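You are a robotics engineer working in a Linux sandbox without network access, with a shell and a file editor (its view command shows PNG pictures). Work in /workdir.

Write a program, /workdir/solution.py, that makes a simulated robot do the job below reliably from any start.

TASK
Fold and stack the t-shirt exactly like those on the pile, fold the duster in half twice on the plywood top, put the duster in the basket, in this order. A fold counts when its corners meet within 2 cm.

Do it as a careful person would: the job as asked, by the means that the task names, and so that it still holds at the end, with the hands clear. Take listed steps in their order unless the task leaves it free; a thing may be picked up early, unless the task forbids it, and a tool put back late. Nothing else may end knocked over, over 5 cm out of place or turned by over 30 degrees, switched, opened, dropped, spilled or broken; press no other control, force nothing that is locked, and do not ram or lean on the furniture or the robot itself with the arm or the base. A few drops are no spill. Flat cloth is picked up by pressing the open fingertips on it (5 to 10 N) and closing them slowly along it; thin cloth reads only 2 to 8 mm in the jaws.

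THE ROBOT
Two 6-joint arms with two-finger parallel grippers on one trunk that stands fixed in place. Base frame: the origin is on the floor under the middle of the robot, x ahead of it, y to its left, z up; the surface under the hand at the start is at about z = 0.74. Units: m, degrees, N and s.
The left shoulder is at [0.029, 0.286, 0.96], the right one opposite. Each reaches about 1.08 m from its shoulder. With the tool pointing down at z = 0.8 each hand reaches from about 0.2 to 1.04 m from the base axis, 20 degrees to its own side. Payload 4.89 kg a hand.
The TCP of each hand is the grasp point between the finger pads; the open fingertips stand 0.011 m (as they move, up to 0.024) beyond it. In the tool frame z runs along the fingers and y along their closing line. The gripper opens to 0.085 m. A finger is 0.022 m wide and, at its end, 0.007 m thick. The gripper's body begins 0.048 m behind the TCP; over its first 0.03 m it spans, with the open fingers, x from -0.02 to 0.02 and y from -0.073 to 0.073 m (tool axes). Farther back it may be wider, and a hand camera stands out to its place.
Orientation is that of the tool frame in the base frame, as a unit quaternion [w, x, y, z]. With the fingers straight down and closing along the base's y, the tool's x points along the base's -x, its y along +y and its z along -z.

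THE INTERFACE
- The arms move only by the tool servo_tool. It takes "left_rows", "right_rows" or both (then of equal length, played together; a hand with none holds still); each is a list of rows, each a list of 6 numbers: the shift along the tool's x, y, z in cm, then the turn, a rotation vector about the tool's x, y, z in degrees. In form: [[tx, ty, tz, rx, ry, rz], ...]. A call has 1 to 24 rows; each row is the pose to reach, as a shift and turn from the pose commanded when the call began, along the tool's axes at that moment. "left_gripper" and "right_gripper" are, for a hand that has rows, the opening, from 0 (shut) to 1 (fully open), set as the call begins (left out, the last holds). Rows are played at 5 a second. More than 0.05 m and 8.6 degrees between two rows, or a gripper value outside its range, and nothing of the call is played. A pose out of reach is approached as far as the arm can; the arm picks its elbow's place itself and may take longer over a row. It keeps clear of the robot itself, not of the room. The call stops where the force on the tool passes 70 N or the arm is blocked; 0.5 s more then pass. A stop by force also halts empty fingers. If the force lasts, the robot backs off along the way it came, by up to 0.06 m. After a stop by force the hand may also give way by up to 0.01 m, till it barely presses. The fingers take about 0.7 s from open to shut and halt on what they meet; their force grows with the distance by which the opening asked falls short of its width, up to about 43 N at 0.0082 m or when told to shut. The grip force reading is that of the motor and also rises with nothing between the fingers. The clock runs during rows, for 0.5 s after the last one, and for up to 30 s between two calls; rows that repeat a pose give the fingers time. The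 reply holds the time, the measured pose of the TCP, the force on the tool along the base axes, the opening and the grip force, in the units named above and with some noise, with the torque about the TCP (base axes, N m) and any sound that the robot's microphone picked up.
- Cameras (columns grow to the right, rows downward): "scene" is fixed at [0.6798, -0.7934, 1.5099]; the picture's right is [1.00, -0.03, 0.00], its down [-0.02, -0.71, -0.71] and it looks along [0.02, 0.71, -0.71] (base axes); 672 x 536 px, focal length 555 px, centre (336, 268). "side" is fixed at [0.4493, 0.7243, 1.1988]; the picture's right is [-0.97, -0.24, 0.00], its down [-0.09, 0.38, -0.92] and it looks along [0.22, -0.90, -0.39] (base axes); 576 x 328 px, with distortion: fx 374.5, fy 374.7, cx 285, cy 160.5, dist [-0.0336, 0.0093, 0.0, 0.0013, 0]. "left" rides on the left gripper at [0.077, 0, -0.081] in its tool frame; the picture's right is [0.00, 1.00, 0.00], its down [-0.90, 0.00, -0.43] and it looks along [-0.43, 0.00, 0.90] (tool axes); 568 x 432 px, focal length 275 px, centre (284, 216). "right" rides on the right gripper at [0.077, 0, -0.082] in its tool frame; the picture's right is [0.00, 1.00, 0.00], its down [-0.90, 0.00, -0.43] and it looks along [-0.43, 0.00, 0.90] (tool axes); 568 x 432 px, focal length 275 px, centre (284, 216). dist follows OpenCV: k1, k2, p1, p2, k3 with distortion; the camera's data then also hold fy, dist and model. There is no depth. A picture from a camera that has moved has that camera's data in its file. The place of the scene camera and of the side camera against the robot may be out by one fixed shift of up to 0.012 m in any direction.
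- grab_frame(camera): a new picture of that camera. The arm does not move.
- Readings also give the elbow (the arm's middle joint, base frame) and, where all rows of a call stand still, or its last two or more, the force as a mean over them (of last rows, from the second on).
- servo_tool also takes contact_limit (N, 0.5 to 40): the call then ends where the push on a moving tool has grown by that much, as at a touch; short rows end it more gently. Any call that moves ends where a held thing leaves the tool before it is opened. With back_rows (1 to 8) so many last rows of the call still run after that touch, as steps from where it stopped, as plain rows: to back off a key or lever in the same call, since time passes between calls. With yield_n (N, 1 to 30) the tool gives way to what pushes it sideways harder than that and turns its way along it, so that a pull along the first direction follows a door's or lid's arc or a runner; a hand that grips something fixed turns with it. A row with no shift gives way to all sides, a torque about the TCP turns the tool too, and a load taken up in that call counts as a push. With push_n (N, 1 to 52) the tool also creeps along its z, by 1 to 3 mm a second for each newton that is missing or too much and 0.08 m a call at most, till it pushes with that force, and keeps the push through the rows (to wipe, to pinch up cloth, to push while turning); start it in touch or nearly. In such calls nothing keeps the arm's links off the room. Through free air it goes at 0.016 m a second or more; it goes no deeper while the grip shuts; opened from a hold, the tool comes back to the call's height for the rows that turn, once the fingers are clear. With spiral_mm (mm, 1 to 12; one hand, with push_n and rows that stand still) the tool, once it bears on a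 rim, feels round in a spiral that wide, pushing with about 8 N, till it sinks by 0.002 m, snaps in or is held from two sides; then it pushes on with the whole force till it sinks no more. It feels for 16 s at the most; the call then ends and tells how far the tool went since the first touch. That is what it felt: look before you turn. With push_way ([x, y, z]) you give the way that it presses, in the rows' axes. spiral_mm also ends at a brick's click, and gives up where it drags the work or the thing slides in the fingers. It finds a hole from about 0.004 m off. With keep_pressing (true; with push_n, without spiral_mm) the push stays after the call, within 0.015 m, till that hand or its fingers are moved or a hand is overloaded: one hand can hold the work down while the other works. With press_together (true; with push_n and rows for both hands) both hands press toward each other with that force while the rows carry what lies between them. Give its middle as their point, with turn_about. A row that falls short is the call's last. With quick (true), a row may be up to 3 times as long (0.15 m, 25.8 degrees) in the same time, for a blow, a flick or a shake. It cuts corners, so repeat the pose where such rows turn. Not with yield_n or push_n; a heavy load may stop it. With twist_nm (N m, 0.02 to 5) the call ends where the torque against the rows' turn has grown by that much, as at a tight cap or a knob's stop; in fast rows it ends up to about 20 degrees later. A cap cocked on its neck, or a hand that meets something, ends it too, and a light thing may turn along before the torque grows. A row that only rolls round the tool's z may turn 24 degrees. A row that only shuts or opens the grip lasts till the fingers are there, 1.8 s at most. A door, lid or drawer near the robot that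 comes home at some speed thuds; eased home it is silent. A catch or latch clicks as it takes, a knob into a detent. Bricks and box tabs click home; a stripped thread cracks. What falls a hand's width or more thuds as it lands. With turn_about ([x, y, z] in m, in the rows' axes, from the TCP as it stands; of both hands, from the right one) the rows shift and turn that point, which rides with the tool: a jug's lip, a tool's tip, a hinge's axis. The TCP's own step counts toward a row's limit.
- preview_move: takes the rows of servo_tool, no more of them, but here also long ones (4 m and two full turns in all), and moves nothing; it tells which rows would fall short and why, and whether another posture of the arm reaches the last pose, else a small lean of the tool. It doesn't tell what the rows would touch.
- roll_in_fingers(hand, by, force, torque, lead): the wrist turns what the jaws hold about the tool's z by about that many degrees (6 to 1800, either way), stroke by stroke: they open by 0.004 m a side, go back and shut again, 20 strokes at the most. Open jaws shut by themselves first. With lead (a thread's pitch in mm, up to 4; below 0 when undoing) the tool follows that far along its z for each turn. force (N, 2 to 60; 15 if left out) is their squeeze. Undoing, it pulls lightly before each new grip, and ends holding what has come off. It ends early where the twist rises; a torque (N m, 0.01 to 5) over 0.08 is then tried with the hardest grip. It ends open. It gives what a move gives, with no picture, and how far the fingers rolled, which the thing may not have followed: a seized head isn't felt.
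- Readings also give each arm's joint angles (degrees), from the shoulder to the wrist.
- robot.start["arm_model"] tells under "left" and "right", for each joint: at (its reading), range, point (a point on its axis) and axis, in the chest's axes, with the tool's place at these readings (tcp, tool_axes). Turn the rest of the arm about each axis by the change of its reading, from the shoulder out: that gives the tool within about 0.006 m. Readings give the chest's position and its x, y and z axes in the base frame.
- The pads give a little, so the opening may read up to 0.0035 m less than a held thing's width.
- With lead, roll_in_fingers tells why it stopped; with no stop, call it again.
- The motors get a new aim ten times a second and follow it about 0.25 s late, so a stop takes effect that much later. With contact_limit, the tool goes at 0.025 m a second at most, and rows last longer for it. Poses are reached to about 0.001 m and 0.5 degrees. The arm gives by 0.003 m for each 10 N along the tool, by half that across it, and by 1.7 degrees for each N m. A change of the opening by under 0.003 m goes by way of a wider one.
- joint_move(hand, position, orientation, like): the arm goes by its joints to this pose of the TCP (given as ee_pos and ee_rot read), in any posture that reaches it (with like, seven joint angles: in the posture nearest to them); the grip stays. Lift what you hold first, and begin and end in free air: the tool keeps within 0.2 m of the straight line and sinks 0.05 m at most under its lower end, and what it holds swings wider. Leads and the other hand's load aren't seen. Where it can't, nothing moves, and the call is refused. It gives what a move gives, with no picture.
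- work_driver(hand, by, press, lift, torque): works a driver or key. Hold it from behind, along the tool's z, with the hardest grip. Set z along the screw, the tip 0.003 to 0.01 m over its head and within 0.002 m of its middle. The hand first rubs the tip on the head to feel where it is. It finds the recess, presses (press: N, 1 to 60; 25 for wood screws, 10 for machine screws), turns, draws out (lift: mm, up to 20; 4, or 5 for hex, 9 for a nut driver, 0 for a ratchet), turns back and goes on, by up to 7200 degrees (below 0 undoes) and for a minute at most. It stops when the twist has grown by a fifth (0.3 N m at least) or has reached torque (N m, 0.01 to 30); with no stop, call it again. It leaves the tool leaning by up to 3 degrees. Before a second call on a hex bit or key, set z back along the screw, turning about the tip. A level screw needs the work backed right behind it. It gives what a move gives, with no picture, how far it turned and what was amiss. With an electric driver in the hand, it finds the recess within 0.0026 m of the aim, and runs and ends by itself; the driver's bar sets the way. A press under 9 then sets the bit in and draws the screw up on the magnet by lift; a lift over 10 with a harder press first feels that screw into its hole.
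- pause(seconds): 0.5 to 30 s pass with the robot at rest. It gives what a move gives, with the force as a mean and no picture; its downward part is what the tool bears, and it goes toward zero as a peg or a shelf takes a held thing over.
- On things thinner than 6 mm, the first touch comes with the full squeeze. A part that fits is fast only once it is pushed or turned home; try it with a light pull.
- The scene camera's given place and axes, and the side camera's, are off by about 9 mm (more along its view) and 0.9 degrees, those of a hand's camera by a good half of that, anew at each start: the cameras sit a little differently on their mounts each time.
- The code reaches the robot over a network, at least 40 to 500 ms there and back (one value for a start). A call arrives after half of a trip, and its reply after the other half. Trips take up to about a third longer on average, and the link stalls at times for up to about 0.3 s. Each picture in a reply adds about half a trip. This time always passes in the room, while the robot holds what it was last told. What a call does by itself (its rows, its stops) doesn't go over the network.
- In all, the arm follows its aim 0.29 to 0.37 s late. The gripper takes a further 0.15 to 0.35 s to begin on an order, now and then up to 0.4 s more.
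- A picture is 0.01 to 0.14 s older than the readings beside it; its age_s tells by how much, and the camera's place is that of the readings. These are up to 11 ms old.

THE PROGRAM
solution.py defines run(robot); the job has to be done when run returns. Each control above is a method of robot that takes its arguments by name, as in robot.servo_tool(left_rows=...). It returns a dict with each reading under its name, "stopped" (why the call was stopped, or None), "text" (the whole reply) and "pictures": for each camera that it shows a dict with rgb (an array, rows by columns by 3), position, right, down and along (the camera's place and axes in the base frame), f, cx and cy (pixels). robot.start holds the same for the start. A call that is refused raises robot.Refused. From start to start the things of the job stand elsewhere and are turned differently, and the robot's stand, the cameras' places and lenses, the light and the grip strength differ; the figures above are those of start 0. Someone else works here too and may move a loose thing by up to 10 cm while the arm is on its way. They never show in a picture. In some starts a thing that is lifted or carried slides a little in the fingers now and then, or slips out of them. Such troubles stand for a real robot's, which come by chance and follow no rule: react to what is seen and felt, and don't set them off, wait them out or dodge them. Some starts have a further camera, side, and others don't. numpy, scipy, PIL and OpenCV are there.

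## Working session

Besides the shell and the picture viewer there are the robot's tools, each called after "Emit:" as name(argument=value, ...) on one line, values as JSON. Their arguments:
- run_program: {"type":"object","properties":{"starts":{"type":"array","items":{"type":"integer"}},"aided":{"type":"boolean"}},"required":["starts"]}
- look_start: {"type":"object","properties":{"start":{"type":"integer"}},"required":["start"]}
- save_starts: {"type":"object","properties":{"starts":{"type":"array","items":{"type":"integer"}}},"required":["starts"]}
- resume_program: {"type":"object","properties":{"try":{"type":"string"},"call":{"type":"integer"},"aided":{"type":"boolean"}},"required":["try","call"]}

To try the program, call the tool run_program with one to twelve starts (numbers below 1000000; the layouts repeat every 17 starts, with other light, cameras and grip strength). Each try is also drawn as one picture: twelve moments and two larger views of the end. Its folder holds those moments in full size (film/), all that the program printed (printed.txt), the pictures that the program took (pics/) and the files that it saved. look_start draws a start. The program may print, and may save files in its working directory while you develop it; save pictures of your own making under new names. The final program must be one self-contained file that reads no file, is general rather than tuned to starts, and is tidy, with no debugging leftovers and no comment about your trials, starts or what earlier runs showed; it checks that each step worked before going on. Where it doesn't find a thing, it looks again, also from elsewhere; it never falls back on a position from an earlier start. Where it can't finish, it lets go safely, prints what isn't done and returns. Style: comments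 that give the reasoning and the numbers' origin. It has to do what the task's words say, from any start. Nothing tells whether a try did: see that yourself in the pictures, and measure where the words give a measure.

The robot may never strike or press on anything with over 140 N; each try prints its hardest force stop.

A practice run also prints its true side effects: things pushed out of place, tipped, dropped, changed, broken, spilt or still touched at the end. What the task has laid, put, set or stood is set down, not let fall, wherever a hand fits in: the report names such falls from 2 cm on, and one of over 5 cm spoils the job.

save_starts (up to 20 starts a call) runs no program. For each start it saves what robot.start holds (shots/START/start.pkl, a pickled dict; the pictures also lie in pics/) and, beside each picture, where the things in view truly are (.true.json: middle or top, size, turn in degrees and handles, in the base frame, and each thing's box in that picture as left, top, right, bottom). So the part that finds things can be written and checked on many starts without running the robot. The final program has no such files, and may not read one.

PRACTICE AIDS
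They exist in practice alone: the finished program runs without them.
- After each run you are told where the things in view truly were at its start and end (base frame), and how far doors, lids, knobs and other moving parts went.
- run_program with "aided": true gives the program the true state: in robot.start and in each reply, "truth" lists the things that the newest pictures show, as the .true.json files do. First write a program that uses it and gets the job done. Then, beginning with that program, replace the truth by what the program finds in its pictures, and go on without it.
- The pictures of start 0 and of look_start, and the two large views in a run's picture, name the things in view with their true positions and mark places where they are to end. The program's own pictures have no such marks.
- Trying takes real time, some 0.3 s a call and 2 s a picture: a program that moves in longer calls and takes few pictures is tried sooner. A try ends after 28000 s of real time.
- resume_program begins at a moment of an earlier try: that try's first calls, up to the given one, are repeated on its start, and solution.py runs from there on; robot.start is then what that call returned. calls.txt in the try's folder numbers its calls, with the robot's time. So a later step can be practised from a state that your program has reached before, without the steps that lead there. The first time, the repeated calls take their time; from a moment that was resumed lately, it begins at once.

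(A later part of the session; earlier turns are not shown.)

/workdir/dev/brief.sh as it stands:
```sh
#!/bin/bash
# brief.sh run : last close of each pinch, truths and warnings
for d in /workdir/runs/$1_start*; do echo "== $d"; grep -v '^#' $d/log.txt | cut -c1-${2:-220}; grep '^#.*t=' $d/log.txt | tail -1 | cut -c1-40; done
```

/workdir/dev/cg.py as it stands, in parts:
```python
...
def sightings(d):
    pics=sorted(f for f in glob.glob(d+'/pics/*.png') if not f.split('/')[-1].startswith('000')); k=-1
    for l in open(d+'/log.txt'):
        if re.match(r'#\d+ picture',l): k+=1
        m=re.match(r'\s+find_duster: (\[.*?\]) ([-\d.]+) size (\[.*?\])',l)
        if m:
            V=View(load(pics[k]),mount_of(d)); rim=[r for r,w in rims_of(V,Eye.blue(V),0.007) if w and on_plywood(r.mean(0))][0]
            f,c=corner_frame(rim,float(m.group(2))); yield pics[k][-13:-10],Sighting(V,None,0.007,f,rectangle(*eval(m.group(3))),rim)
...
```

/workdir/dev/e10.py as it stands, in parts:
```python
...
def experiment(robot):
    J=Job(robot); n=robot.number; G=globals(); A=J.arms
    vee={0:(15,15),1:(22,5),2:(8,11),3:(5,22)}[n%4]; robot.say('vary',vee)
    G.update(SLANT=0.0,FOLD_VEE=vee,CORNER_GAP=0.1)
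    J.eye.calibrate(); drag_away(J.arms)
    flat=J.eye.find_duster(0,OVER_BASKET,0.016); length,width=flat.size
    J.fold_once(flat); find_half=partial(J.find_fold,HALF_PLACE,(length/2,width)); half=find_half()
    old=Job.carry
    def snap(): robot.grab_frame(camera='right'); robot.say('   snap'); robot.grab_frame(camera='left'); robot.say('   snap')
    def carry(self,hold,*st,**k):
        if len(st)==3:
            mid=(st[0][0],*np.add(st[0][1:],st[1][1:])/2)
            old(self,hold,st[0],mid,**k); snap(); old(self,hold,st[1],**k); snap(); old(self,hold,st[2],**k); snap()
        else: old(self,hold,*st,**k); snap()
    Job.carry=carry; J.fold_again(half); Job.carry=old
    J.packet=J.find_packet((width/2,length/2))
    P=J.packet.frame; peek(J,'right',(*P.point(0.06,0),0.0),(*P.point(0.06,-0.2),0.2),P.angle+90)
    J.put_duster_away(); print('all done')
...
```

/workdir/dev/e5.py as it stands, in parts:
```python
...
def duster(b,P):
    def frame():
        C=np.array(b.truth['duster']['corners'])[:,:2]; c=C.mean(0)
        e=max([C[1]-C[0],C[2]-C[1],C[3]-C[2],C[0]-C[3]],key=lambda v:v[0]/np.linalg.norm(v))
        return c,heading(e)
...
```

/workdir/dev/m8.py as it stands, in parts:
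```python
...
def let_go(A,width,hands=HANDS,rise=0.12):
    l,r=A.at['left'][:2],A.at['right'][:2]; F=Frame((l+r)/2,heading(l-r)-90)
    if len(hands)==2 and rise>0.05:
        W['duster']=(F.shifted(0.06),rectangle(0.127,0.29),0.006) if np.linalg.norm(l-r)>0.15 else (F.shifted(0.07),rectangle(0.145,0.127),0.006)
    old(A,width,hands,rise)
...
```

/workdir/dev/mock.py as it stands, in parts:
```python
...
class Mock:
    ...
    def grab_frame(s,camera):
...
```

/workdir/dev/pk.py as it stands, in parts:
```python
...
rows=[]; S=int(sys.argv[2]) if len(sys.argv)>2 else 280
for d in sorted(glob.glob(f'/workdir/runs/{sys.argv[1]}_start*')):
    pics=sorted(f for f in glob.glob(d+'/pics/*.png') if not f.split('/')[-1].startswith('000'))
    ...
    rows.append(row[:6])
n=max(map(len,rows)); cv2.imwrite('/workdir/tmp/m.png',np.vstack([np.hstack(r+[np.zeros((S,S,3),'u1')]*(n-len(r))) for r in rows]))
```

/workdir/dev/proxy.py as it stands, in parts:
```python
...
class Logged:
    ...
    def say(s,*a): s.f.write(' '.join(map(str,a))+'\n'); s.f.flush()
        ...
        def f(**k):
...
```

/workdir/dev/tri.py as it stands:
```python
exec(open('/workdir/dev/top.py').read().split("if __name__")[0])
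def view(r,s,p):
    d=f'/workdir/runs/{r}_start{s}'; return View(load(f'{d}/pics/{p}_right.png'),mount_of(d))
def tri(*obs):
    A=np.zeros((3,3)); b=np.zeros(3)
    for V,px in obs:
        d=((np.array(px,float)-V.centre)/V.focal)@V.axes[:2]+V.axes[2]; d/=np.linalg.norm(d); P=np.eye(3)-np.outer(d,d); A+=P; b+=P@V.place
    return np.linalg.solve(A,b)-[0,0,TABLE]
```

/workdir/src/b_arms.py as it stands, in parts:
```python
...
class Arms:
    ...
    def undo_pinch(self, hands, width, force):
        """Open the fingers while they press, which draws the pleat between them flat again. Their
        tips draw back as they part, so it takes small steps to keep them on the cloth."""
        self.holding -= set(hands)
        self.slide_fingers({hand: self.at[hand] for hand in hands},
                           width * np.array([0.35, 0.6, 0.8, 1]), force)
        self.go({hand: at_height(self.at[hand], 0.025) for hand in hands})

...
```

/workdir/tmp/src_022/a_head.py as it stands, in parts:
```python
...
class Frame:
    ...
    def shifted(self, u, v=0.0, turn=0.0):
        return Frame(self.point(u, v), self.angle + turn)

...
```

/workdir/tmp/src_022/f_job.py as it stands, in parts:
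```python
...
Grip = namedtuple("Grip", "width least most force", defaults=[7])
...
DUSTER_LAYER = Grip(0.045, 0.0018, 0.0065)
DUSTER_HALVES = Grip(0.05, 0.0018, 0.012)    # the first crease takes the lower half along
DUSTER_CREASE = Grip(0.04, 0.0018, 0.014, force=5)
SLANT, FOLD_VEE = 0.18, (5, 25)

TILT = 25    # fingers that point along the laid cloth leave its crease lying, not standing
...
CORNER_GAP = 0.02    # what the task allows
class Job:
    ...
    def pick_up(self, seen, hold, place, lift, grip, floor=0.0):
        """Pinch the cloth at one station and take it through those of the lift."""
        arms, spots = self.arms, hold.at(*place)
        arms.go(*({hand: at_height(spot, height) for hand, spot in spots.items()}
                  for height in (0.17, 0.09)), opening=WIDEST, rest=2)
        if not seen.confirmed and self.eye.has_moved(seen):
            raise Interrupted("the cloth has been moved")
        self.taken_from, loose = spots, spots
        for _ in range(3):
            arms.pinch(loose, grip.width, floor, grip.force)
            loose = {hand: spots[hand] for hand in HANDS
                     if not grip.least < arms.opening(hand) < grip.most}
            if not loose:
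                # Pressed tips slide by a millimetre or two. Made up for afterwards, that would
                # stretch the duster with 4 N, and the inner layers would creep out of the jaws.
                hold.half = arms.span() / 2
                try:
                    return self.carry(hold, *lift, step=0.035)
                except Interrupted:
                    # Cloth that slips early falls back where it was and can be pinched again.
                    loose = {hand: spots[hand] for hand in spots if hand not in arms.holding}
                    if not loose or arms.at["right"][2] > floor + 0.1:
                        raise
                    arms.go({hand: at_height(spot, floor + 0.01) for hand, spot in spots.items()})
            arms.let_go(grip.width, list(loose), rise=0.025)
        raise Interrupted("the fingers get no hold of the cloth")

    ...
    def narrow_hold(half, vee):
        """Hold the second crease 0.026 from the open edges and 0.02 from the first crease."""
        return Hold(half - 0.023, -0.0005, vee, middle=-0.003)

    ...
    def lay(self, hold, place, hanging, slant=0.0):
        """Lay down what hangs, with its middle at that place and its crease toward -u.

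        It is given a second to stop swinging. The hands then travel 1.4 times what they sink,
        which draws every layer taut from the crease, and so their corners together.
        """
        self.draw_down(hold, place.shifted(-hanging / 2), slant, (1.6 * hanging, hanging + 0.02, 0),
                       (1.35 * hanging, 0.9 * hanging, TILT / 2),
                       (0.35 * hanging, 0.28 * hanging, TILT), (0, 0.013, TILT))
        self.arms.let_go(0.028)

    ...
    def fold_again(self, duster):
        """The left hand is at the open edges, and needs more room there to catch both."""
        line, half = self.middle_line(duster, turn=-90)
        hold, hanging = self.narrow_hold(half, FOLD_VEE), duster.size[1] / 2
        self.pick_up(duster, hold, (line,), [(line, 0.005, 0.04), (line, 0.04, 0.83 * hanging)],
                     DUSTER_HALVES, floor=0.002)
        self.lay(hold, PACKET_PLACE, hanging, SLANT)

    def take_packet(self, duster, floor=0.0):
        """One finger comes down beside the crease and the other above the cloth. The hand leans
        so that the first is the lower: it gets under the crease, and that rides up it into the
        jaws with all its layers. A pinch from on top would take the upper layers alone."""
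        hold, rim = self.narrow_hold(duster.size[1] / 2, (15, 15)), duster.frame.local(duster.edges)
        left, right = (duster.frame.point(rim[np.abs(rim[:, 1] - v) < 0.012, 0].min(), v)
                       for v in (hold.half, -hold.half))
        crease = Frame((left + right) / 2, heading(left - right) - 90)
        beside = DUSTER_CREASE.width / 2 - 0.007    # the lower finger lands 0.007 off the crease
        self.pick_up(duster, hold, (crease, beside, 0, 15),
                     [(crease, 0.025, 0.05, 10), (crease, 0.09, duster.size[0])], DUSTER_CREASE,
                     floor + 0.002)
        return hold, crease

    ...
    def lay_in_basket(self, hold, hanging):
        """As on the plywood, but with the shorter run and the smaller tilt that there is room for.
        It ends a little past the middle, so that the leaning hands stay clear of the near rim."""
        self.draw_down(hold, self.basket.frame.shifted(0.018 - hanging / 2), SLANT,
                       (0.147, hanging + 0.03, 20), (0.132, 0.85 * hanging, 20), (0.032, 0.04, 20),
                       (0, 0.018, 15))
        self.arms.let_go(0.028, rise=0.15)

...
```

Emit:
run_program(starts=[408,409,410,411])

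```text
start 408: the program ran to its end; ended at 186 s after 87 calls; force stops 0; side effects: none; picture: runs/024_start408/film.png
truly, at the start (base frame, m): orange t-shirt middle [0.593, -0.445, 0.742]; duster middle [0.831, 0.082, 0.745]; plywood top top [0.63, -0.675, 0.74], turned -90.0 degrees; wash basket top [0.832, 0.081, 0.744], turned -79.0 degrees; basket middle [0.832, 0.081, 0.767], turned -79.0 degrees; folded orange t-shirt middle [0.434, 0.091, 0.769], turned -89.0 degrees; folded orange t-shirt middle [0.451, 0.096, 0.749], turned -91.0 degrees
truly, at the end (base frame, m): orange t-shirt middle [0.536, -0.808, 0.746]; duster middle [0.834, 0.083, 0.755]; plywood top top [0.63, -0.675, 0.74], turned -90.0 degrees; wash basket top [0.832, 0.081, 0.744], turned -79.0 degrees; light switch rocker middle [1.034, 0.0, 1.193], turned to 7.0 degrees (shut -7.0, open 7.0); basket middle [0.832, 0.081, 0.767], turned -79.0 degrees; folded orange t-shirt middle [0.434, 0.091, 0.769], turned -89.0 degrees; folded orange t-shirt middle [0.451, 0.096, 0.749], turned -91.0 degrees
truly, parts that move: green flat box left side turns from 90 (shut) to 0 (open) degrees: 0 at the start, 0 to 0 on the way, 0 at the end; green flat box left back ear turns from 90 (shut) to 0 (open) degrees: 0 at the start, 0 to 0 on the way, 0 at the end; green flat box left front ear turns from 90 (shut) to 0 (open) degrees: -0 at the start, -0 to -0 on the way, -0 at the end; green flat box left lid wing turns from 90 (shut) to 0 (open) degrees: 0 at the start, 0 to 0 on the way, 0 at the end; green flat box back wall turns from 90 (shut) to 0 (open) degrees: -0 at the start, -0 to -0 on the way, -0 at the end; green flat box front wall turns from 90 (shut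) to 0 (open) degrees: -0 at the start, -0 to -0 on the way, -0 at the end; green flat box lid turns from 90 (shut) to 0 (open) degrees: 0 at the start, 0 to 0 on the way, 0 at the end; light switch rocker turns from -7 (shut) to 7 (open) degrees: 7 at the start, 7 to 7 on the way, 7 at the end
all done

start 409: the program ran to its end; ended at 186 s after 86 calls; force stops 0; side effects: none; picture: runs/024_start409/film.png
truly, at the start (base frame, m): orange t-shirt middle [0.595, -0.475, 0.742]; duster middle [0.802, 0.1, 0.745]; plywood top top [0.63, -0.675, 0.74], turned -90.0 degrees; wash basket top [0.803, 0.099, 0.744], turned -94.0 degrees; folded orange t-shirt middle [0.434, 0.091, 0.769], turned -89.0 degrees; basket middle [0.803, 0.099, 0.767], turned -94.0 degrees
truly, at the end (base frame, m): orange t-shirt middle [0.538, -0.828, 0.745]; duster middle [0.808, 0.093, 0.749]; plywood top top [0.63, -0.675, 0.74], turned -90.0 degrees; wash basket top [0.803, 0.099, 0.744], turned -94.0 degrees; light switch rocker middle [1.034, 0.0, 1.193], turned to 7.0 degrees (shut -7.0, open 7.0); basket middle [0.803, 0.099, 0.767], turned -94.0 degrees; folded orange t-shirt middle [0.434, 0.091, 0.769], turned -89.0 degrees; folded orange t-shirt middle [0.451, 0.096, 0.749], turned -91.0 degrees
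truly, parts that move: green flat box left side turns from 90 (shut) to 0 (open) degrees: 0 at the start, 0 to 0 on the way, 0 at the end; green flat box left front ear turns from 90 (shut) to 0 (open) degrees: -0 at the start, -0 to -0 on the way, -0 at the end; green flat box back wall turns from 90 (shut) to 0 (open) degrees: -0 at the start, -0 to -0 on the way, -0 at the end; green flat box front wall turns from 90 (shut) to 0 (open) degrees: -0 at the start, -0 to -0 on the way, -0 at the end; green flat box lid turns from 90 (shut) to 0 (open) degrees: 0 at the start, 0 to 0 on the way, 0 at the end; green flat box inner wall turns from 90 (shut) to 0 (open) degrees: 0 at the start, 0 to 0 on the way, 0 at the end; green flat box lid flap turns from 90 (shut) to 0 (open) degrees: 0 at the start, 0 to 0 on the way, 0 at the end; green flat box right side turns from 90 (shut) to 0 (open) degrees: 0 at the start, 0 to 0 on the way, 0 at the end
all done

start 410: the program ran to its end; ended at 189 s after 87 calls; force stops 0; side effects: none; picture: runs/024_start410/film.png
truly, at the start (base frame, m): orange t-shirt middle [0.598, -0.445, 0.742]; duster middle [0.845, 0.065, 0.745]; plywood top top [0.63, -0.675, 0.74], turned -90.0 degrees; wash basket top [0.846, 0.063, 0.744], turned -86.0 degrees; folded orange t-shirt middle [0.434, 0.091, 0.769], turned -89.0 degrees; folded orange t-shirt middle [0.451, 0.096, 0.749], turned -91.0 degrees; basket middle [0.846, 0.063, 0.767], turned -86.0 degrees
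truly, at the end (base frame, m): orange t-shirt middle [0.548, -0.806, 0.746]; duster middle [0.85, 0.069, 0.749]; plywood top top [0.63, -0.675, 0.74], turned -90.0 degrees; wash basket top [0.846, 0.063, 0.744], turned -86.0 degrees; light switch rocker middle [1.034, 0.0, 1.193], turned to 7.0 degrees (shut -7.0, open 7.0); basket middle [0.846, 0.063, 0.767], turned -86.0 degrees; folded orange t-shirt middle [0.434, 0.091, 0.769], turned -89.0 degrees; folded orange t-shirt middle [0.451, 0.096, 0.749], turned -91.0 degrees
truly, parts that move: green flat box left side turns from 90 (shut) to 0 (open) degrees: 0 at the start, 0 to 0 on the way, 0 at the end; green flat box back wall turns from 90 (shut) to 0 (open) degrees: -0 at the start, -0 to -0 on the way, -0 at the end; green flat box lid turns from 90 (shut) to 0 (open) degrees: 0 at the start, 0 to 0 on the way, 0 at the end; green flat box lid flap turns from 90 (shut) to 0 (open) degrees: 0 at the start, 0 to 0 on the way, 0 at the end; light switch rocker turns from -7 (shut) to 7 (open) degrees: 7 at the start, 7 to 7 on the way, 7 at the end
all done

start 411: the program ran to its end; ended at 177 s after 87 calls; force stops 0; side effects: none; picture: runs/024_start411/film.png
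truly, at the start (base frame, m): orange t-shirt middle [0.595, -0.475, 0.742]; duster middle [0.792, 0.105, 0.745]; plywood top top [0.63, -0.675, 0.74], turned -90.0 degrees; wash basket top [0.792, 0.103, 0.744], turned -91.0 degrees; folded orange t-shirt middle [0.434, 0.091, 0.769], turned -89.0 degrees; basket middle [0.792, 0.103, 0.767], turned -91.0 degrees; folded orange t-shirt middle [0.451, 0.096, 0.749], turned -91.0 degrees
truly, at the end (base frame, m): orange t-shirt middle [0.54, -0.833, 0.744]; duster middle [0.799, 0.098, 0.749]; plywood top top [0.63, -0.675, 0.74], turned -90.0 degrees; wash basket top [0.792, 0.103, 0.744], turned -91.0 degrees; light switch rocker middle [1.034, 0.0, 1.193], turned to 7.0 degrees (shut -7.0, open 7.0); basket middle [0.792, 0.103, 0.767], turned -91.0 degrees; folded orange t-shirt middle [0.434, 0.091, 0.769], turned -89.0 degrees; folded orange t-shirt middle [0.451, 0.096, 0.749], turned -91.0 degrees
truly, parts that move: green flat box left side turns from 90 (shut) to 0 (open) degrees: 0 at the start, 0 to 0 on the way, 0 at the end; green flat box left front ear turns from 90 (shut) to 0 (open) degrees: -0 at the start, -0 to -0 on the way, -0 at the end; green flat box left lid wing turns from 90 (shut) to 0 (open) degrees: 0 at the start, 0 to 0 on the way, 0 at the end; green flat box back wall turns from 90 (shut) to 0 (open) degrees: -0 at the start, -0 to -0 on the way, -0 at the end; green flat box front wall turns from 90 (shut) to 0 (open) degrees: -0 at the start, -0 to -0 on the way, -0 at the end; green flat box lid turns from 90 (shut) to 0 (open) degrees: 0 at the start, 0 to 0 on the way, 0 at the end; light switch rocker turns from -7 (shut) to 7 (open) degrees: 7 at the start, 7 to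 7 on the way, 7 at the end
all done
```

```bash
cd /workdir && dev/brief.sh 024 170 | grep -v snap; python3 dev/cg.py 024; python3 dev/tips.py 024; cat > dev/snaps.py <<'E'
"""snap pictures of one camera: python3 dev/snaps.py NNN right"""
import sys,re,glob,cv2,numpy as np
rows=[]
for d in sorted(glob.glob(f'/workdir/runs/{sys.argv[1]}_start*')):
    pics=sorted(f for f in glob.glob(d+'/pics/*.png') if not f.split('/')[-1].startswith('000'))
    L=open(d+'/log.txt').read().split('\n'); k=-1; row=[]
    for i,l in enumerate(L):
        if not re.match(r'#\d+ picture',l): continue
        k+=1
        if 'snap' in L[i+1] and sys.argv[2] in l:
            im=cv2.imread(pics[k])[20:340,84:484]; g=cv2.cvtColor(im,cv2.COLOR_BGR2LAB); g[...,0]=cv2.createCLAHE(2,(3,3)).apply(g[...,0]); im=cv2.cvtColor(g,cv2.COLOR_LAB2BGR)
            cv2.putText(im,d[-3:]+' '+pics[k].split('/')[-1][:3],(3,12),0,0.45,(0,255,255),1); row.append(im)
    rows.append(row[:5])
n=max(map(len,rows)); cv2.imwrite('/workdir/tmp/m.png',np.vstack([np.hstack(r+[np.zeros_like(rows[0][0])]*(n-len(r))) for r in rows]))
E
python3 dev/pk.py 024; cp tmp/m.png tmp/m2.png; python3 dev/snaps.py 024 right
```

```text
== /workdir/runs/024_start408
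vary (15, 15)
   calibrate: ([-3.4, -1.0, 2.8, -1.2, -5.2, -5.4], 0.163)
   pinch: [0.0852, 0.0037]
   find_duster: [0.836, 0.08] 10.5 size [0.247, 0.282] worst [0.003, 0.007, 0.009] gap 0.008
   has_moved: False
   pinch: [0.0026, 0.0034]
   find_duster: [0.587, -0.317] 61.1 size [0.123, 0.282] worst [0.002, 0.005, 0.007] gap 0.002
   has_moved: False
   pinch: [0.0027, 0.0024]
   find_duster: [0.586, -0.292] -20.5 size [0.141, 0.123] worst [0.004, 0.007, 0.008] gap 0.020
   find: [0.829, 0.078] 11.1 size [0.29, 0.33] worst [0.002, 0.017, 0.034]
   has_moved: False
   pinch: [0.0024, 0.003]
   has_gone: False
   find_duster: [0.835, 0.084] 14.1 size [0.141, 0.123] worst [0.002, 0.004, 0.014] gap 0.012
   PRINT all done
#87 [739s t=186.3] away/peek/go | r [0.9
== /workdir/runs/024_start409
vary (22, 5)
   calibrate: ([-2.2, 1.6, -3.6, 3.8, 9.7, -3.6], 0.152)
   pinch: [0.0853, 0.0029]
   find_duster: [0.806, 0.097] -5.9 size [0.249, 0.284] worst [0.003, 0.008, 0.009] gap 0.007
   has_moved: False
   pinch: [0.0029, 0.0029]
   find_duster: [0.585, -0.321] 59.6 size [0.124, 0.284] worst [0.002, 0.005, 0.006] gap 0.000
   has_moved: False
   pinch: [0.0071, 0.0042]
   find_duster: [0.579, -0.295] -31.3 size [0.142, 0.124] worst [0.001, 0.007, 0.011] gap 0.019
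   find: [0.804, 0.094] -4.6 size [0.29, 0.33] worst [0.003, 0.007, 0.04]
   has_moved: False
   pinch: [0.0062, 0.0048]
   has_gone: False
   find_duster: [0.806, 0.091] -6.6 size [0.142, 0.124] worst [0.002, 0.007, 0.01] gap 0.018
   PRINT all done
#86 [731s t=186.1] away/peek/go | r [0.8
== /workdir/runs/024_start410
vary (8, 11)
   calibrate: ([-1.8, -4.8, 4.2, 4.4, 3.3, 11.6], 0.138)
   pinch: [0.0852, 0.0038]
   find_duster: [0.848, 0.064] 3.8 size [0.249, 0.285] worst [0.002, 0.007, 0.008] gap 0.007
   has_moved: False
   pinch: [0.0029, 0.0029]
   find_duster: [0.588, -0.32] 60.7 size [0.125, 0.285] worst [0.002, 0.004, 0.005] gap 0.003
   has_moved: False
   pinch: [0.0051, 0.0047]
   find_duster: [0.577, -0.296] -29.9 size [0.142, 0.125] worst [0.002, 0.005, 0.01] gap 0.006
   find: [0.846, 0.066] 4.9 size [0.29, 0.33] worst [0.004, 0.024, 0.039]
   has_moved: False
   pinch: [0.0048, 0.0041]
   has_gone: False
   find_duster: [0.849, 0.067] 5.1 size [0.142, 0.125] worst [0.001, 0.004, 0.007] gap 0.010
   PRINT all done
#87 [846s t=189.1] away/peek/go | r [0.9
== /workdir/runs/024_start411
vary (5, 22)
   calibrate: ([2.1, 5.3, 1.5, 3.2, 1.7, -17.2], 0.143)
   pinch: [0.0853, 0.0046]
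   find_duster: [0.796, 0.102] -2.6 size [0.25, 0.282] worst [0.003, 0.008, 0.01] gap 0.008
   has_moved: False
   pinch: [0.0027, 0.0027]
   find_duster: [0.584, -0.32] 58.8 size [0.125, 0.282] worst [0.002, 0.004, 0.006] gap 0.001
   has_moved: False
   pinch: [0.0063, 0.0048]
   find_duster: [0.582, -0.294] -31.3 size [0.141, 0.125] worst [0.002, 0.004, 0.007] gap 0.011
   find: [0.795, 0.099] -2.2 size [0.29, 0.33] worst [0.002, 0.007, 0.04]
   has_moved: False
   pinch: [0.0068, 0.0044]
   has_gone: False
   find_duster: [0.798, 0.097] -3.7 size [0.141, 0.125] worst [0.002, 0.005, 0.009] gap 0.015
   PRINT all done
#87 [746s t=177.2] away/peek/go | r [0.8
024_start408 051S u[-8, -3] v-0 g2 | 082P u[20, 3] v-0 g20 | 107P u[3, 12] v6 g13
024_start409 052S u[-8, -4] v2 g0 | 082P u[-4, -15] v21 g19 | 106P u[0, -19] v20 g18
024_start410 051S u[-10, -6] v-1 g3 | 082P u[6, -21] v3 g6 | 106P u[5, -7] v11 g11
024_start411 051S u[-11, -9] v3 g1 | 082P u[3, -8] v12 g10 | 106P u[3, -7] v16 g14
408 082 table  (37,-67,5) (63,-57,14) (75,61,5)
408 107 basket (67,-60,27) (85,29,5) (70,65,4)
409 082 table  (64,-73,3) (73,-48,19) (74,57,4) (70,73,4)
409 106 basket (61,-70,11) (73,-47,25) (73,56,8) (70,72,10)
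410 082 table  (61,-61,13) (75,-37,23) (75,66,6) (75,67,6)
410 106 basket (65,-67,5) (74,-54,?) (72,69,7)
411 082 table  (65,-67,7) (70,-49,23) (71,69,6) (71,70,5)
411 106 basket (64,-68,11) (70,-50,26) (72,53,9) (69,70,11)
```

View /workdir/tmp/m.png

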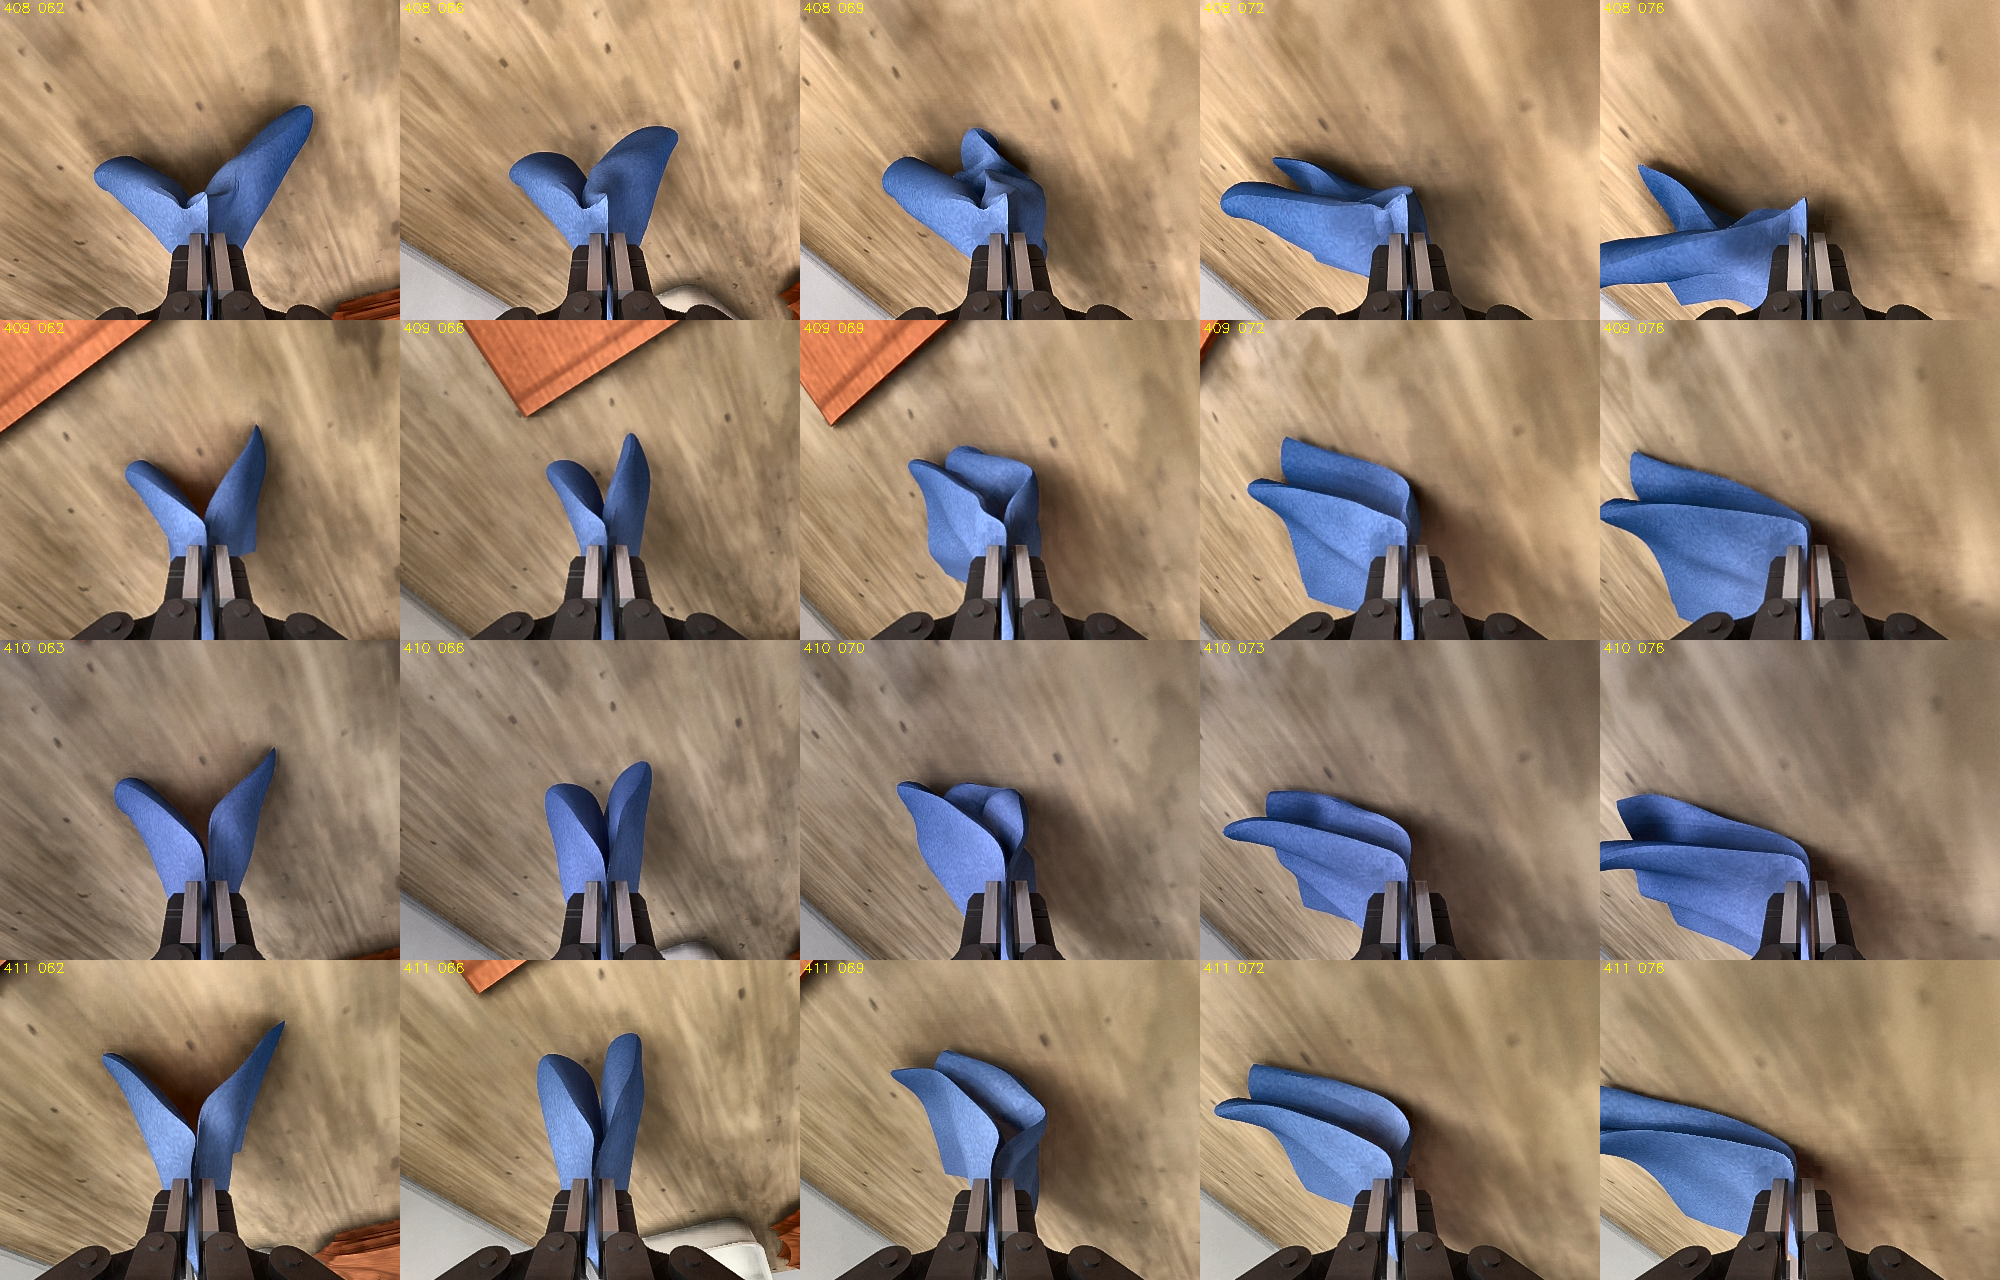

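View /workdir/tmp/m2.png

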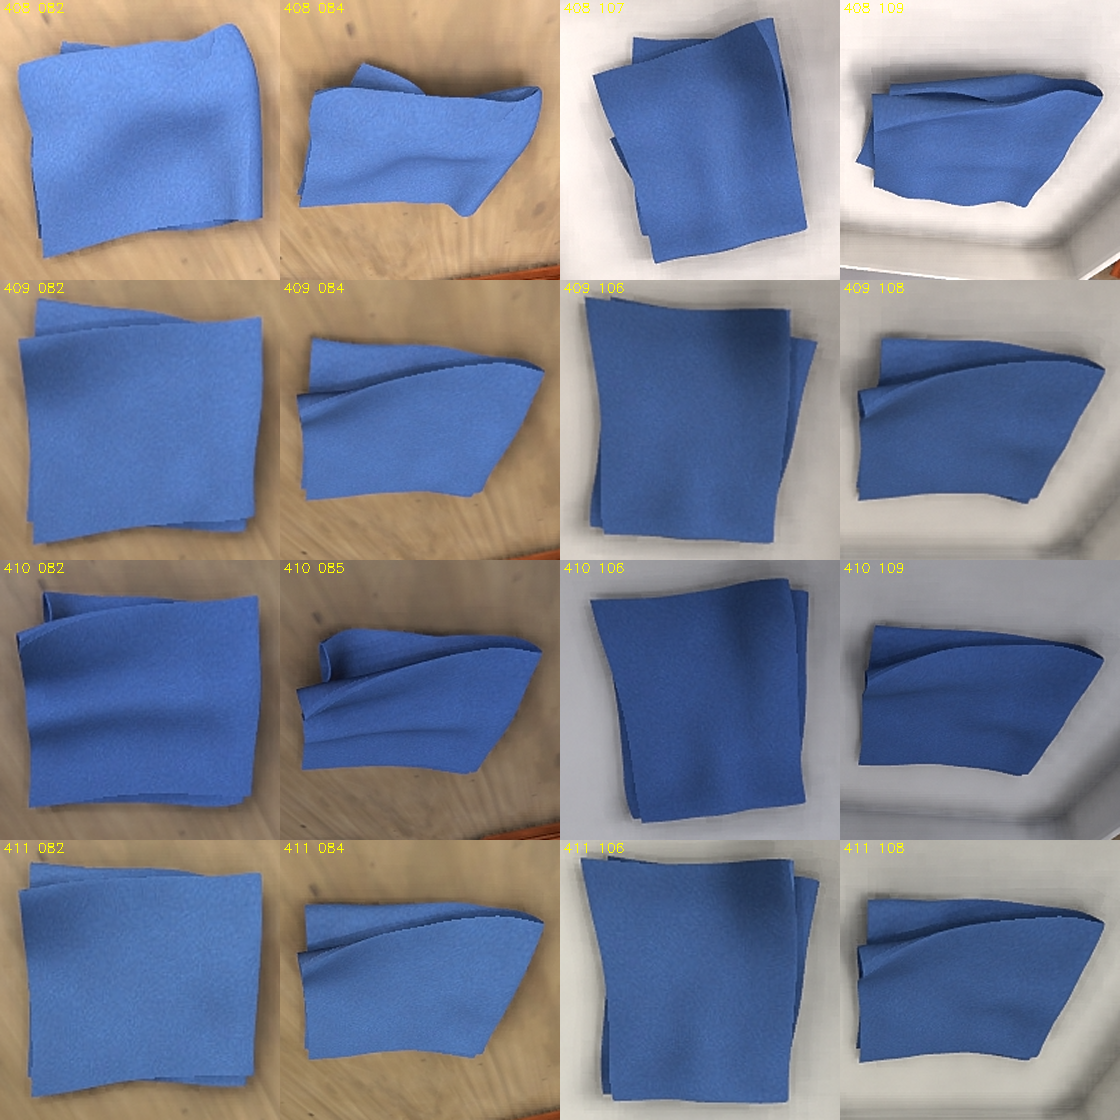

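```bash
cd /workdir
python3 - <<'E'
s=open('src/f_job.py').read()
s=s.replace("SLANT, FOLD_VEE = 0.18, (5, 25)","SLANT, FOLD_VEE, PACKET_VEE = 0.0, (6, 10), (8, 10)")
s=s.replace("self.narrow_hold(duster.size[1] / 2, (15, 15))","self.narrow_hold(duster.size[1] / 2, PACKET_VEE)")
s=s.replace("""(1.6 * hanging, hanging + 0.02, 0),
                       (1.35 * hanging, 0.9 * hanging, TILT / 2),
                       (0.35 * hanging, 0.28 * hanging, TILT), (0, 0.013, TILT))""","""(1.75 * hanging, hanging + 0.015, TILT / 2),
                       (1.65 * hanging, 0.95 * hanging, TILT / 2), (0.8 * hanging, 0.68 * hanging, TILT),
                       (0.3 * hanging, 0.33 * hanging, TILT), (0, 0.013, TILT))""")
s=s.replace("""self.basket.frame.shifted(0.018 - hanging / 2), SLANT,
                       (0.147, hanging + 0.03, 20), (0.132, 0.85 * hanging, 20), (0.032, 0.04, 20),
                       (0, 0.018, 15))""","""self.basket.frame.shifted(0.005 - hanging / 2), SLANT,
                       (0.172, hanging + 0.02, 20), (0.168, 0.98 * hanging, 20),
                       (0.088, 0.75 * hanging, 20), (0.033, 0.36 * hanging, 20), (0, 0.018, 15))""")
s=s.replace("DUSTER_HALVES = Grip(0.05, 0.0018, 0.012)    # the first crease takes the lower half along","DUSTER_HALVES = Grip(0.05, 0.003, 0.0088)")
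s=s.replace("            arms.let_go(grip.width, list(loose), rise=0.025)\n","            arms.undo_pinch(list(loose), grip.width, grip.force)\n")
open('src/f_job.py','w').write(s)
s=open('dev/e10.py').read()
s=s.replace("""    vee={0:(15,15),1:(22,5),2:(8,11),3:(5,22)}[n%4]; robot.say('vary',vee)
    G.update(SLANT=0.0,FOLD_VEE=vee,CORNER_GAP=0.1)""","    G.update(CORNER_GAP=0.1)")
s=s.replace("""def snap(): robot.grab_frame(camera='right'); robot.say('   snap'); robot.grab_frame(camera='left'); robot.say('   snap')""","""def snap(): robot.grab_frame(camera='right'); robot.say('   snap')""")
s=s.replace("""        if len(st)==3:
            mid=(st[0][0],*np.add(st[0][1:],st[1][1:])/2)
            old(self,hold,st[0],mid,**k); snap(); old(self,hold,st[1],**k); snap(); old(self,hold,st[2],**k); snap()
        else: old(self,hold,*st,**k); snap()
    Job.carry=carry; J.fold_again(half); Job.carry=old""","""        if len(st)==4:
            snap(); old(self,hold,*st[:2],**k); snap(); old(self,hold,*st[2:],**k); snap()
        else: old(self,hold,*st,**k)
    Job.carry=carry; J.fold_again(half)""")
open('dev/e10.py','w').write(s)
E
sed -i 's/row\[:5\]/row[:6]/; s/\[20:340,84:484\]/[40:320,124:444]/' dev/snaps.py
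dev/build.sh dev/proxy.py dev/peek.py dev/watch.py dev/e10.py && for n in 8 9 2 3; do echo == $n; python3 dev/m8.py $n 2>&1 | tail -30; done; grep -B1 '!!' tmp/mock_start8/log.txt | cut -c1-220
```

```text
built
== 8
      1 arms: 0.024 w1-upper [-7,
      1 arms: 0.024 w1-upper [60,
      2 arms: 0.027 w2-w2 [44,
all done
time 152 calls 59
== 9
      1 arms: 0.024 w1-upper [60,
      1 arms: 0.025 w1-upper [-7,
      2 arms: 0.027 w2-w2 [44,
      1 arms: 0.030 w2-w2 [42,
all done
time 152 calls 59
== 2
      1 arms: 0.022 w1-upper [60,
      1 arms: 0.023 w1-upper [-7,
      2 arms: 0.027 w2-w2 [44,
      1 arms: 0.030 w2-w2 [42,
all done
time 152 calls 59
== 3
      1 arms: 0.024 w1-upper [-7,
      1 arms: 0.024 w1-upper [60,
      2 arms: 0.027 w2-w2 [44,
      1 arms: 0.030 w2-w2 [42,
all done
time 153 calls 59
#36 [2s t=73.0] let_go/let_go/go | l [0.441, -0.325, 0.897] F[0, 0, 0] o0.028 | r [0.652, -0.447, 0.897] F[0, 0, 0] o0.028
      !! arms: 0.024 w1-upper [60.0, 64.0, 0.0, 27.0, 82.0, 113.0, 32.0] [-26.0, 18.0, 0.0, 111.0, 131.0, 65.0, 4.0]
#37 [2s t=77.5] <genexpr>/picture_from/go | l [0.42, 0.33, 1.096] F[0, 0, 0] o0.085 | r [0.627, -0.247, 0.949] F[0, 0, 0] o0.085
      !! arms: 0.024 w1-upper [-7.0, -20.0, 0.0, 113.0, 93.0, 90.0, -7.0] [7.0, 21.0, 0.0, 93.0, 108.0, 98.0, -52.0]
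--
#50 [3s t=97.8] carry/carry/go | l [0.544, -0.225, 0.777] F[0, 0, 0] o0.006 | r [0.501, -0.301, 0.777] F[0, 0, 0] o0.006
      !! arms: 0.027 w2-w2 [44.0, 50.0, 0.0, 85.0, 161.0, 90.0, -76.0] [0.0, 28.0, 0.0, 146.0, 200.0, 94.0, -61.0]
--
#52 [3s t=99.1] let_go/let_go/go | l [0.544, -0.225, 0.777] F[0, 0, 0] o0.028 | r [0.501, -0.301, 0.777] F[0, 0, 0] o0.028
      !! arms: 0.027 w2-w2 [44.0, 50.0, 0.0, 85.0, 161.0, 90.0, -76.0] [0.0, 28.0, 0.0, 146.0, 200.0, 94.0, -61.0]
```

Emit:
run_program(starts=[412,413,414,415])

```text
start 412: the program ran to its end; ended at 204 s after 83 calls; force stops 0; side effects: none; picture: runs/025_start412/film.png
truly, at the start (base frame, m): orange t-shirt middle [0.592, -0.475, 0.742]; duster middle [0.818, 0.065, 0.745]; plywood top top [0.63, -0.675, 0.74], turned -90.0 degrees; wash basket top [0.819, 0.064, 0.744], turned -87.0 degrees; folded orange t-shirt middle [0.433, 0.091, 0.769], turned -89.0 degrees; folded orange t-shirt middle [0.451, 0.096, 0.749], turned -91.0 degrees; basket middle [0.819, 0.064, 0.767], turned -87.0 degrees
truly, at the end (base frame, m): orange t-shirt middle [0.535, -0.833, 0.744]; duster middle [0.813, 0.069, 0.748]; wash basket top [0.819, 0.064, 0.744], turned -87.0 degrees; light switch rocker middle [1.034, 0.0, 1.193], turned to 7.0 degrees (shut -7.0, open 7.0); basket middle [0.819, 0.064, 0.767], turned -87.0 degrees; folded orange t-shirt middle [0.433, 0.091, 0.769], turned -89.0 degrees; folded orange t-shirt middle [0.451, 0.096, 0.749], turned -91.0 degrees
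truly, parts that move: light switch rocker turns from -7 (shut) to 7 (open) degrees: 7 at the start, 7 to 7 on the way, 7 at the end
all done

start 413: the program ran to its end; ended at 212 s after 83 calls; force stops 0; side effects: none; picture: runs/025_start413/film.png
truly, at the start (base frame, m): orange t-shirt middle [0.594, -0.445, 0.742]; duster middle [0.826, 0.07, 0.745]; plywood top top [0.63, -0.675, 0.74], turned -90.0 degrees; wash basket top [0.827, 0.068, 0.744], turned -92.0 degrees; folded orange t-shirt middle [0.433, 0.091, 0.769], turned -89.0 degrees; folded orange t-shirt middle [0.451, 0.096, 0.749], turned -91.0 degrees
truly, at the end (base frame, m): orange t-shirt middle [0.542, -0.805, 0.746]; duster middle [0.82, 0.07, 0.749]; plywood top top [0.63, -0.675, 0.74], turned -90.0 degrees; wash basket top [0.827, 0.068, 0.744], turned -92.0 degrees; light switch rocker middle [1.034, 0.0, 1.193], turned to 7.0 degrees (shut -7.0, open 7.0); basket middle [0.827, 0.068, 0.767], turned -92.0 degrees; folded orange t-shirt middle [0.433, 0.091, 0.769], turned -89.0 degrees; folded orange t-shirt middle [0.451, 0.096, 0.749], turned -91.0 degrees
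truly, parts that move: green flat box left side turns from 90 (shut) to 0 (open) degrees: 0 at the start, 0 to 0 on the way, 0 at the end; green flat box left back ear turns from 90 (shut) to 0 (open) degrees: 0 at the start, 0 to 0 on the way, 0 at the end; green flat box left front ear turns from 90 (shut) to 0 (open) degrees: -0 at the start, -0 to -0 on the way, -0 at the end; green flat box left lid wing turns from 90 (shut) to 0 (open) degrees: 0 at the start, 0 to 0 on the way, 0 at the end; green flat box back wall turns from 90 (shut) to 0 (open) degrees: -0 at the start, -0 to -0 on the way, -0 at the end; green flat box front wall turns from 90 (shut) to 0 (open) degrees: -0 at the start, -0 to -0 on the way, -0 at the end; green flat box lid turns from 90 (shut) to 0 (open) degrees: 0 at the start, 0 to 0 on the way, 0 at the end; green flat box inner wall turns from 90 (shut) to 0 (open) degrees: 0 at the start, 0 to 0 on the way, 0 at the end
all done

start 414: the program ran to its end; ended at 196 s after 83 calls; force stops 0; side effects: none; picture: runs/025_start414/film.png
truly, at the start (base frame, m): orange t-shirt middle [0.596, -0.445, 0.742]; duster middle [0.816, 0.069, 0.745]; plywood top top [0.63, -0.675, 0.74], turned -90.0 degrees; wash basket top [0.817, 0.068, 0.744], turned -92.0 degrees; folded orange t-shirt middle [0.434, 0.091, 0.769], turned -89.0 degrees; folded orange t-shirt middle [0.451, 0.096, 0.749], turned -91.0 degrees
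truly, at the end (base frame, m): orange t-shirt middle [0.54, -0.811, 0.745]; duster middle [0.813, 0.077, 0.749]; plywood top top [0.63, -0.675, 0.74], turned -90.0 degrees; wash basket top [0.817, 0.068, 0.744], turned -92.0 degrees; light switch rocker middle [1.034, 0.0, 1.193], turned to 7.0 degrees (shut -7.0, open 7.0); basket middle [0.817, 0.068, 0.767], turned -92.0 degrees; folded orange t-shirt middle [0.434, 0.091, 0.769], turned -89.0 degrees; folded orange t-shirt middle [0.451, 0.096, 0.749], turned -91.0 degrees
truly, parts that move: green flat box left back ear turns from 90 (shut) to 0 (open) degrees: 0 at the start, 0 to 0 on the way, 0 at the end; green flat box left lid wing turns from 90 (shut) to 0 (open) degrees: 0 at the start, 0 to 0 on the way, 0 at the end; green flat box lid turns from 90 (shut) to 0 (open) degrees: 0 at the start, 0 to 0 on the way, 0 at the end; green flat box lid flap turns from 90 (shut) to 0 (open) degrees: 0 at the start, 0 to 0 on the way, 0 at the end; light switch rocker turns from -7 (shut) to 7 (open) degrees: 7 at the start, 7 to 7 on the way, 7 at the end
all done

start 415: the program ran to its end; ended at 188 s after 83 calls; force stops 0; side effects: none; picture: runs/025_start415/film.png
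truly, at the start (base frame, m): orange t-shirt middle [0.593, -0.445, 0.742]; duster middle [0.831, 0.078, 0.745]; plywood top top [0.63, -0.675, 0.74], turned -90.0 degrees; wash basket top [0.832, 0.077, 0.744], turned -96.0 degrees; basket middle [0.832, 0.077, 0.767], turned -96.0 degrees; folded orange t-shirt middle [0.434, 0.091, 0.769], turned -89.0 degrees; folded orange t-shirt middle [0.451, 0.096, 0.749], turned -91.0 degrees
truly, at the end (base frame, m): orange t-shirt middle [0.537, -0.809, 0.746]; duster middle [0.822, 0.079, 0.748]; wash basket top [0.832, 0.077, 0.744], turned -96.0 degrees; light switch rocker middle [1.034, 0.0, 1.193], turned to 7.0 degrees (shut -7.0, open 7.0); basket middle [0.832, 0.077, 0.767], turned -96.0 degrees; folded orange t-shirt middle [0.434, 0.091, 0.769], turned -89.0 degrees; folded orange t-shirt middle [0.451, 0.096, 0.749], turned -91.0 degrees
truly, parts that move: light switch rocker turns from -7 (shut) to 7 (open) degrees: 7 at the start, 7 to 7 on the way, 7 at the end
all done
```

```bash
cd /workdir && dev/brief.sh 025 170 | grep -v snap; python3 dev/cg.py 025; python3 dev/tips.py 025; python3 dev/pk.py 025; cp tmp/m.png tmp/m2.png; python3 dev/snaps.py 025 right
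```

```text
== /workdir/runs/025_start412
   calibrate: ([-1.3, 5.9, 7.1, 8.4, -0.3, -5.0], 0.106)
   pinch: [0.0851, 0.0022]
   find_duster: [0.822, 0.064] 1.5 size [0.25, 0.283] worst [0.003, 0.007, 0.009] gap 0.008
   has_moved: False
   pinch: [0.0028, 0.0027]
   find_duster: [0.587, -0.322] 59.0 size [0.125, 0.283] worst [0.002, 0.006, 0.007] gap 0.001
   has_moved: False
   pinch: [0.0073, 0.0033]
   find_duster: [0.581, -0.299] -31.0 size [0.141, 0.125] worst [0.002, 0.004, 0.005] gap 0.005
   find: [0.821, 0.067] 3.0 size [0.29, 0.33] worst [0.006, 0.022, 0.038]
   has_moved: False
   pinch: [0.006, 0.0039]
   has_gone: False
   find_duster: [0.811, 0.067] 2.7 size [0.141, 0.125] worst [0.002, 0.004, 0.007] gap 0.011
   PRINT all done
#83 [811s t=203.5] away/peek/go | r [0.8
== /workdir/runs/025_start413
   calibrate: ([3.7, 0.5, 4.2, 1.3, -2.0, -5.7], 0.111)
   pinch: [0.0849, 0.0048]
   find_duster: [0.83, 0.068] -4.0 size [0.249, 0.284] worst [0.003, 0.007, 0.009] gap 0.009
   has_moved: False
   pinch: [0.0025, 0.0026]
   find_duster: [0.583, -0.319] 58.9 size [0.125, 0.284] worst [0.003, 0.005, 0.006] gap 0.002
   has_moved: False
   pinch: [0.0073, 0.0042]
   find_duster: [0.58, -0.294] -31.6 size [0.142, 0.125] worst [0.002, 0.004, 0.007] gap 0.011
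   find: [0.828, 0.071] -2.8 size [0.29, 0.33] worst [0.004, 0.017, 0.036]
   has_moved: False
   pinch: [0.0053, 0.0042]
   has_gone: False
   find_duster: [0.818, 0.069] -2.7 size [0.142, 0.125] worst [0.002, 0.004, 0.007] gap 0.012
   PRINT all done
#83 [822s t=212.3] away/peek/go | r [0.8
== /workdir/runs/025_start414
   calibrate: ([2.5, 1.6, -3.5, 3.6, -0.1, 0.5], 0.15)
   pinch: [0.0852, 0.0041]
   find_duster: [0.82, 0.068] -3.1 size [0.249, 0.283] worst [0.002, 0.008, 0.009] gap 0.007
   has_moved: False
   pinch: [0.0025, 0.0027]
   find_duster: [0.587, -0.322] 59.0 size [0.125, 0.283] worst [0.002, 0.007, 0.009] gap 0.000
   has_moved: False
   pinch: [0.007, 0.0057]
   find_duster: [0.576, -0.299] -27.6 size [0.142, 0.125] worst [0.004, 0.009, 0.015] gap 0.007
   find: [0.818, 0.072] -2.2 size [0.29, 0.33] worst [0.005, 0.017, 0.038]
   has_moved: False
   pinch: [0.0038, 0.0037]
   has_gone: False
   find_duster: [0.807, 0.075] 1.0 size [0.142, 0.125] worst [0.003, 0.008, 0.011] gap 0.016
   PRINT all done
#83 [828s t=195.9] away/peek/go | r [0.8
== /workdir/runs/025_start415
   calibrate: ([0.3, 6.7, -4.6, -3.4, 0.9, 6.3], 0.15)
   pinch: [0.0851, 0.0037]
   find_duster: [0.834, 0.075] -7.1 size [0.249, 0.283] worst [0.003, 0.007, 0.009] gap 0.007
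   has_moved: False
   pinch: [0.0031, 0.0026]
   find_duster: [0.585, -0.32] 59.4 size [0.124, 0.283] worst [0.003, 0.007, 0.008] gap 0.001
   has_moved: False
   pinch: [0.0047, 0.0047]
   find_duster: [0.581, -0.296] -29.0 size [0.141, 0.124] worst [0.002, 0.004, 0.005] gap 0.007
   find: [0.833, 0.077] -5.5 size [0.29, 0.33] worst [0.005, 0.016, 0.039]
   has_moved: False
   pinch: [0.0047, 0.0038]
   has_gone: False
   find_duster: [0.822, 0.078] -4.2 size [0.141, 0.124] worst [0.002, 0.004, 0.008] gap 0.012
   PRINT all done
#83 [688s t=187.6] away/peek/go | r [0.8
025_start412 052S u[-16, -14] v1 g1 | 074P u[4, -4] v4 g5 | 103P u[4, -6] v12 g11
025_start413 053S u[-14, -9] v0 g2 | 076P u[-2, -8] v12 g10 | 105P u[5, -2] v13 g12
025_start414 052S u[-18, -18] v2 g0 | 075P u[2, -25] v8 g6 | 103P u[-2, -15] v18 g16
025_start415 051S u[-18, -12] v1 g1 | 074P u[8, 3] v4 g8 | 102P u[10, 5] v10 g13
412 074 table  (65,-67,2) (72,53,4) (69,63,7)
412 103 basket (67,-67,7) (73,-57,?) (70,53,23) (70,68,11)
413 076 table  (66,-68,4) (72,-49,21) (76,55,4) (69,69,7)
413 105 basket (67,-68,8) (72,-55,?) (74,55,7) (71,68,10)
414 075 table  (58,-66,11) (79,-31,?) (77,61,2) (71,67,6)
414 103 basket (64,-70,9) (72,-51,24) (81,49,7) (71,72,5)
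415 074 table  (63,-67,2) (69,-60,?) (72,62,5)
415 102 basket (61,-70,4) (69,-62,?) (71,64,8)
```

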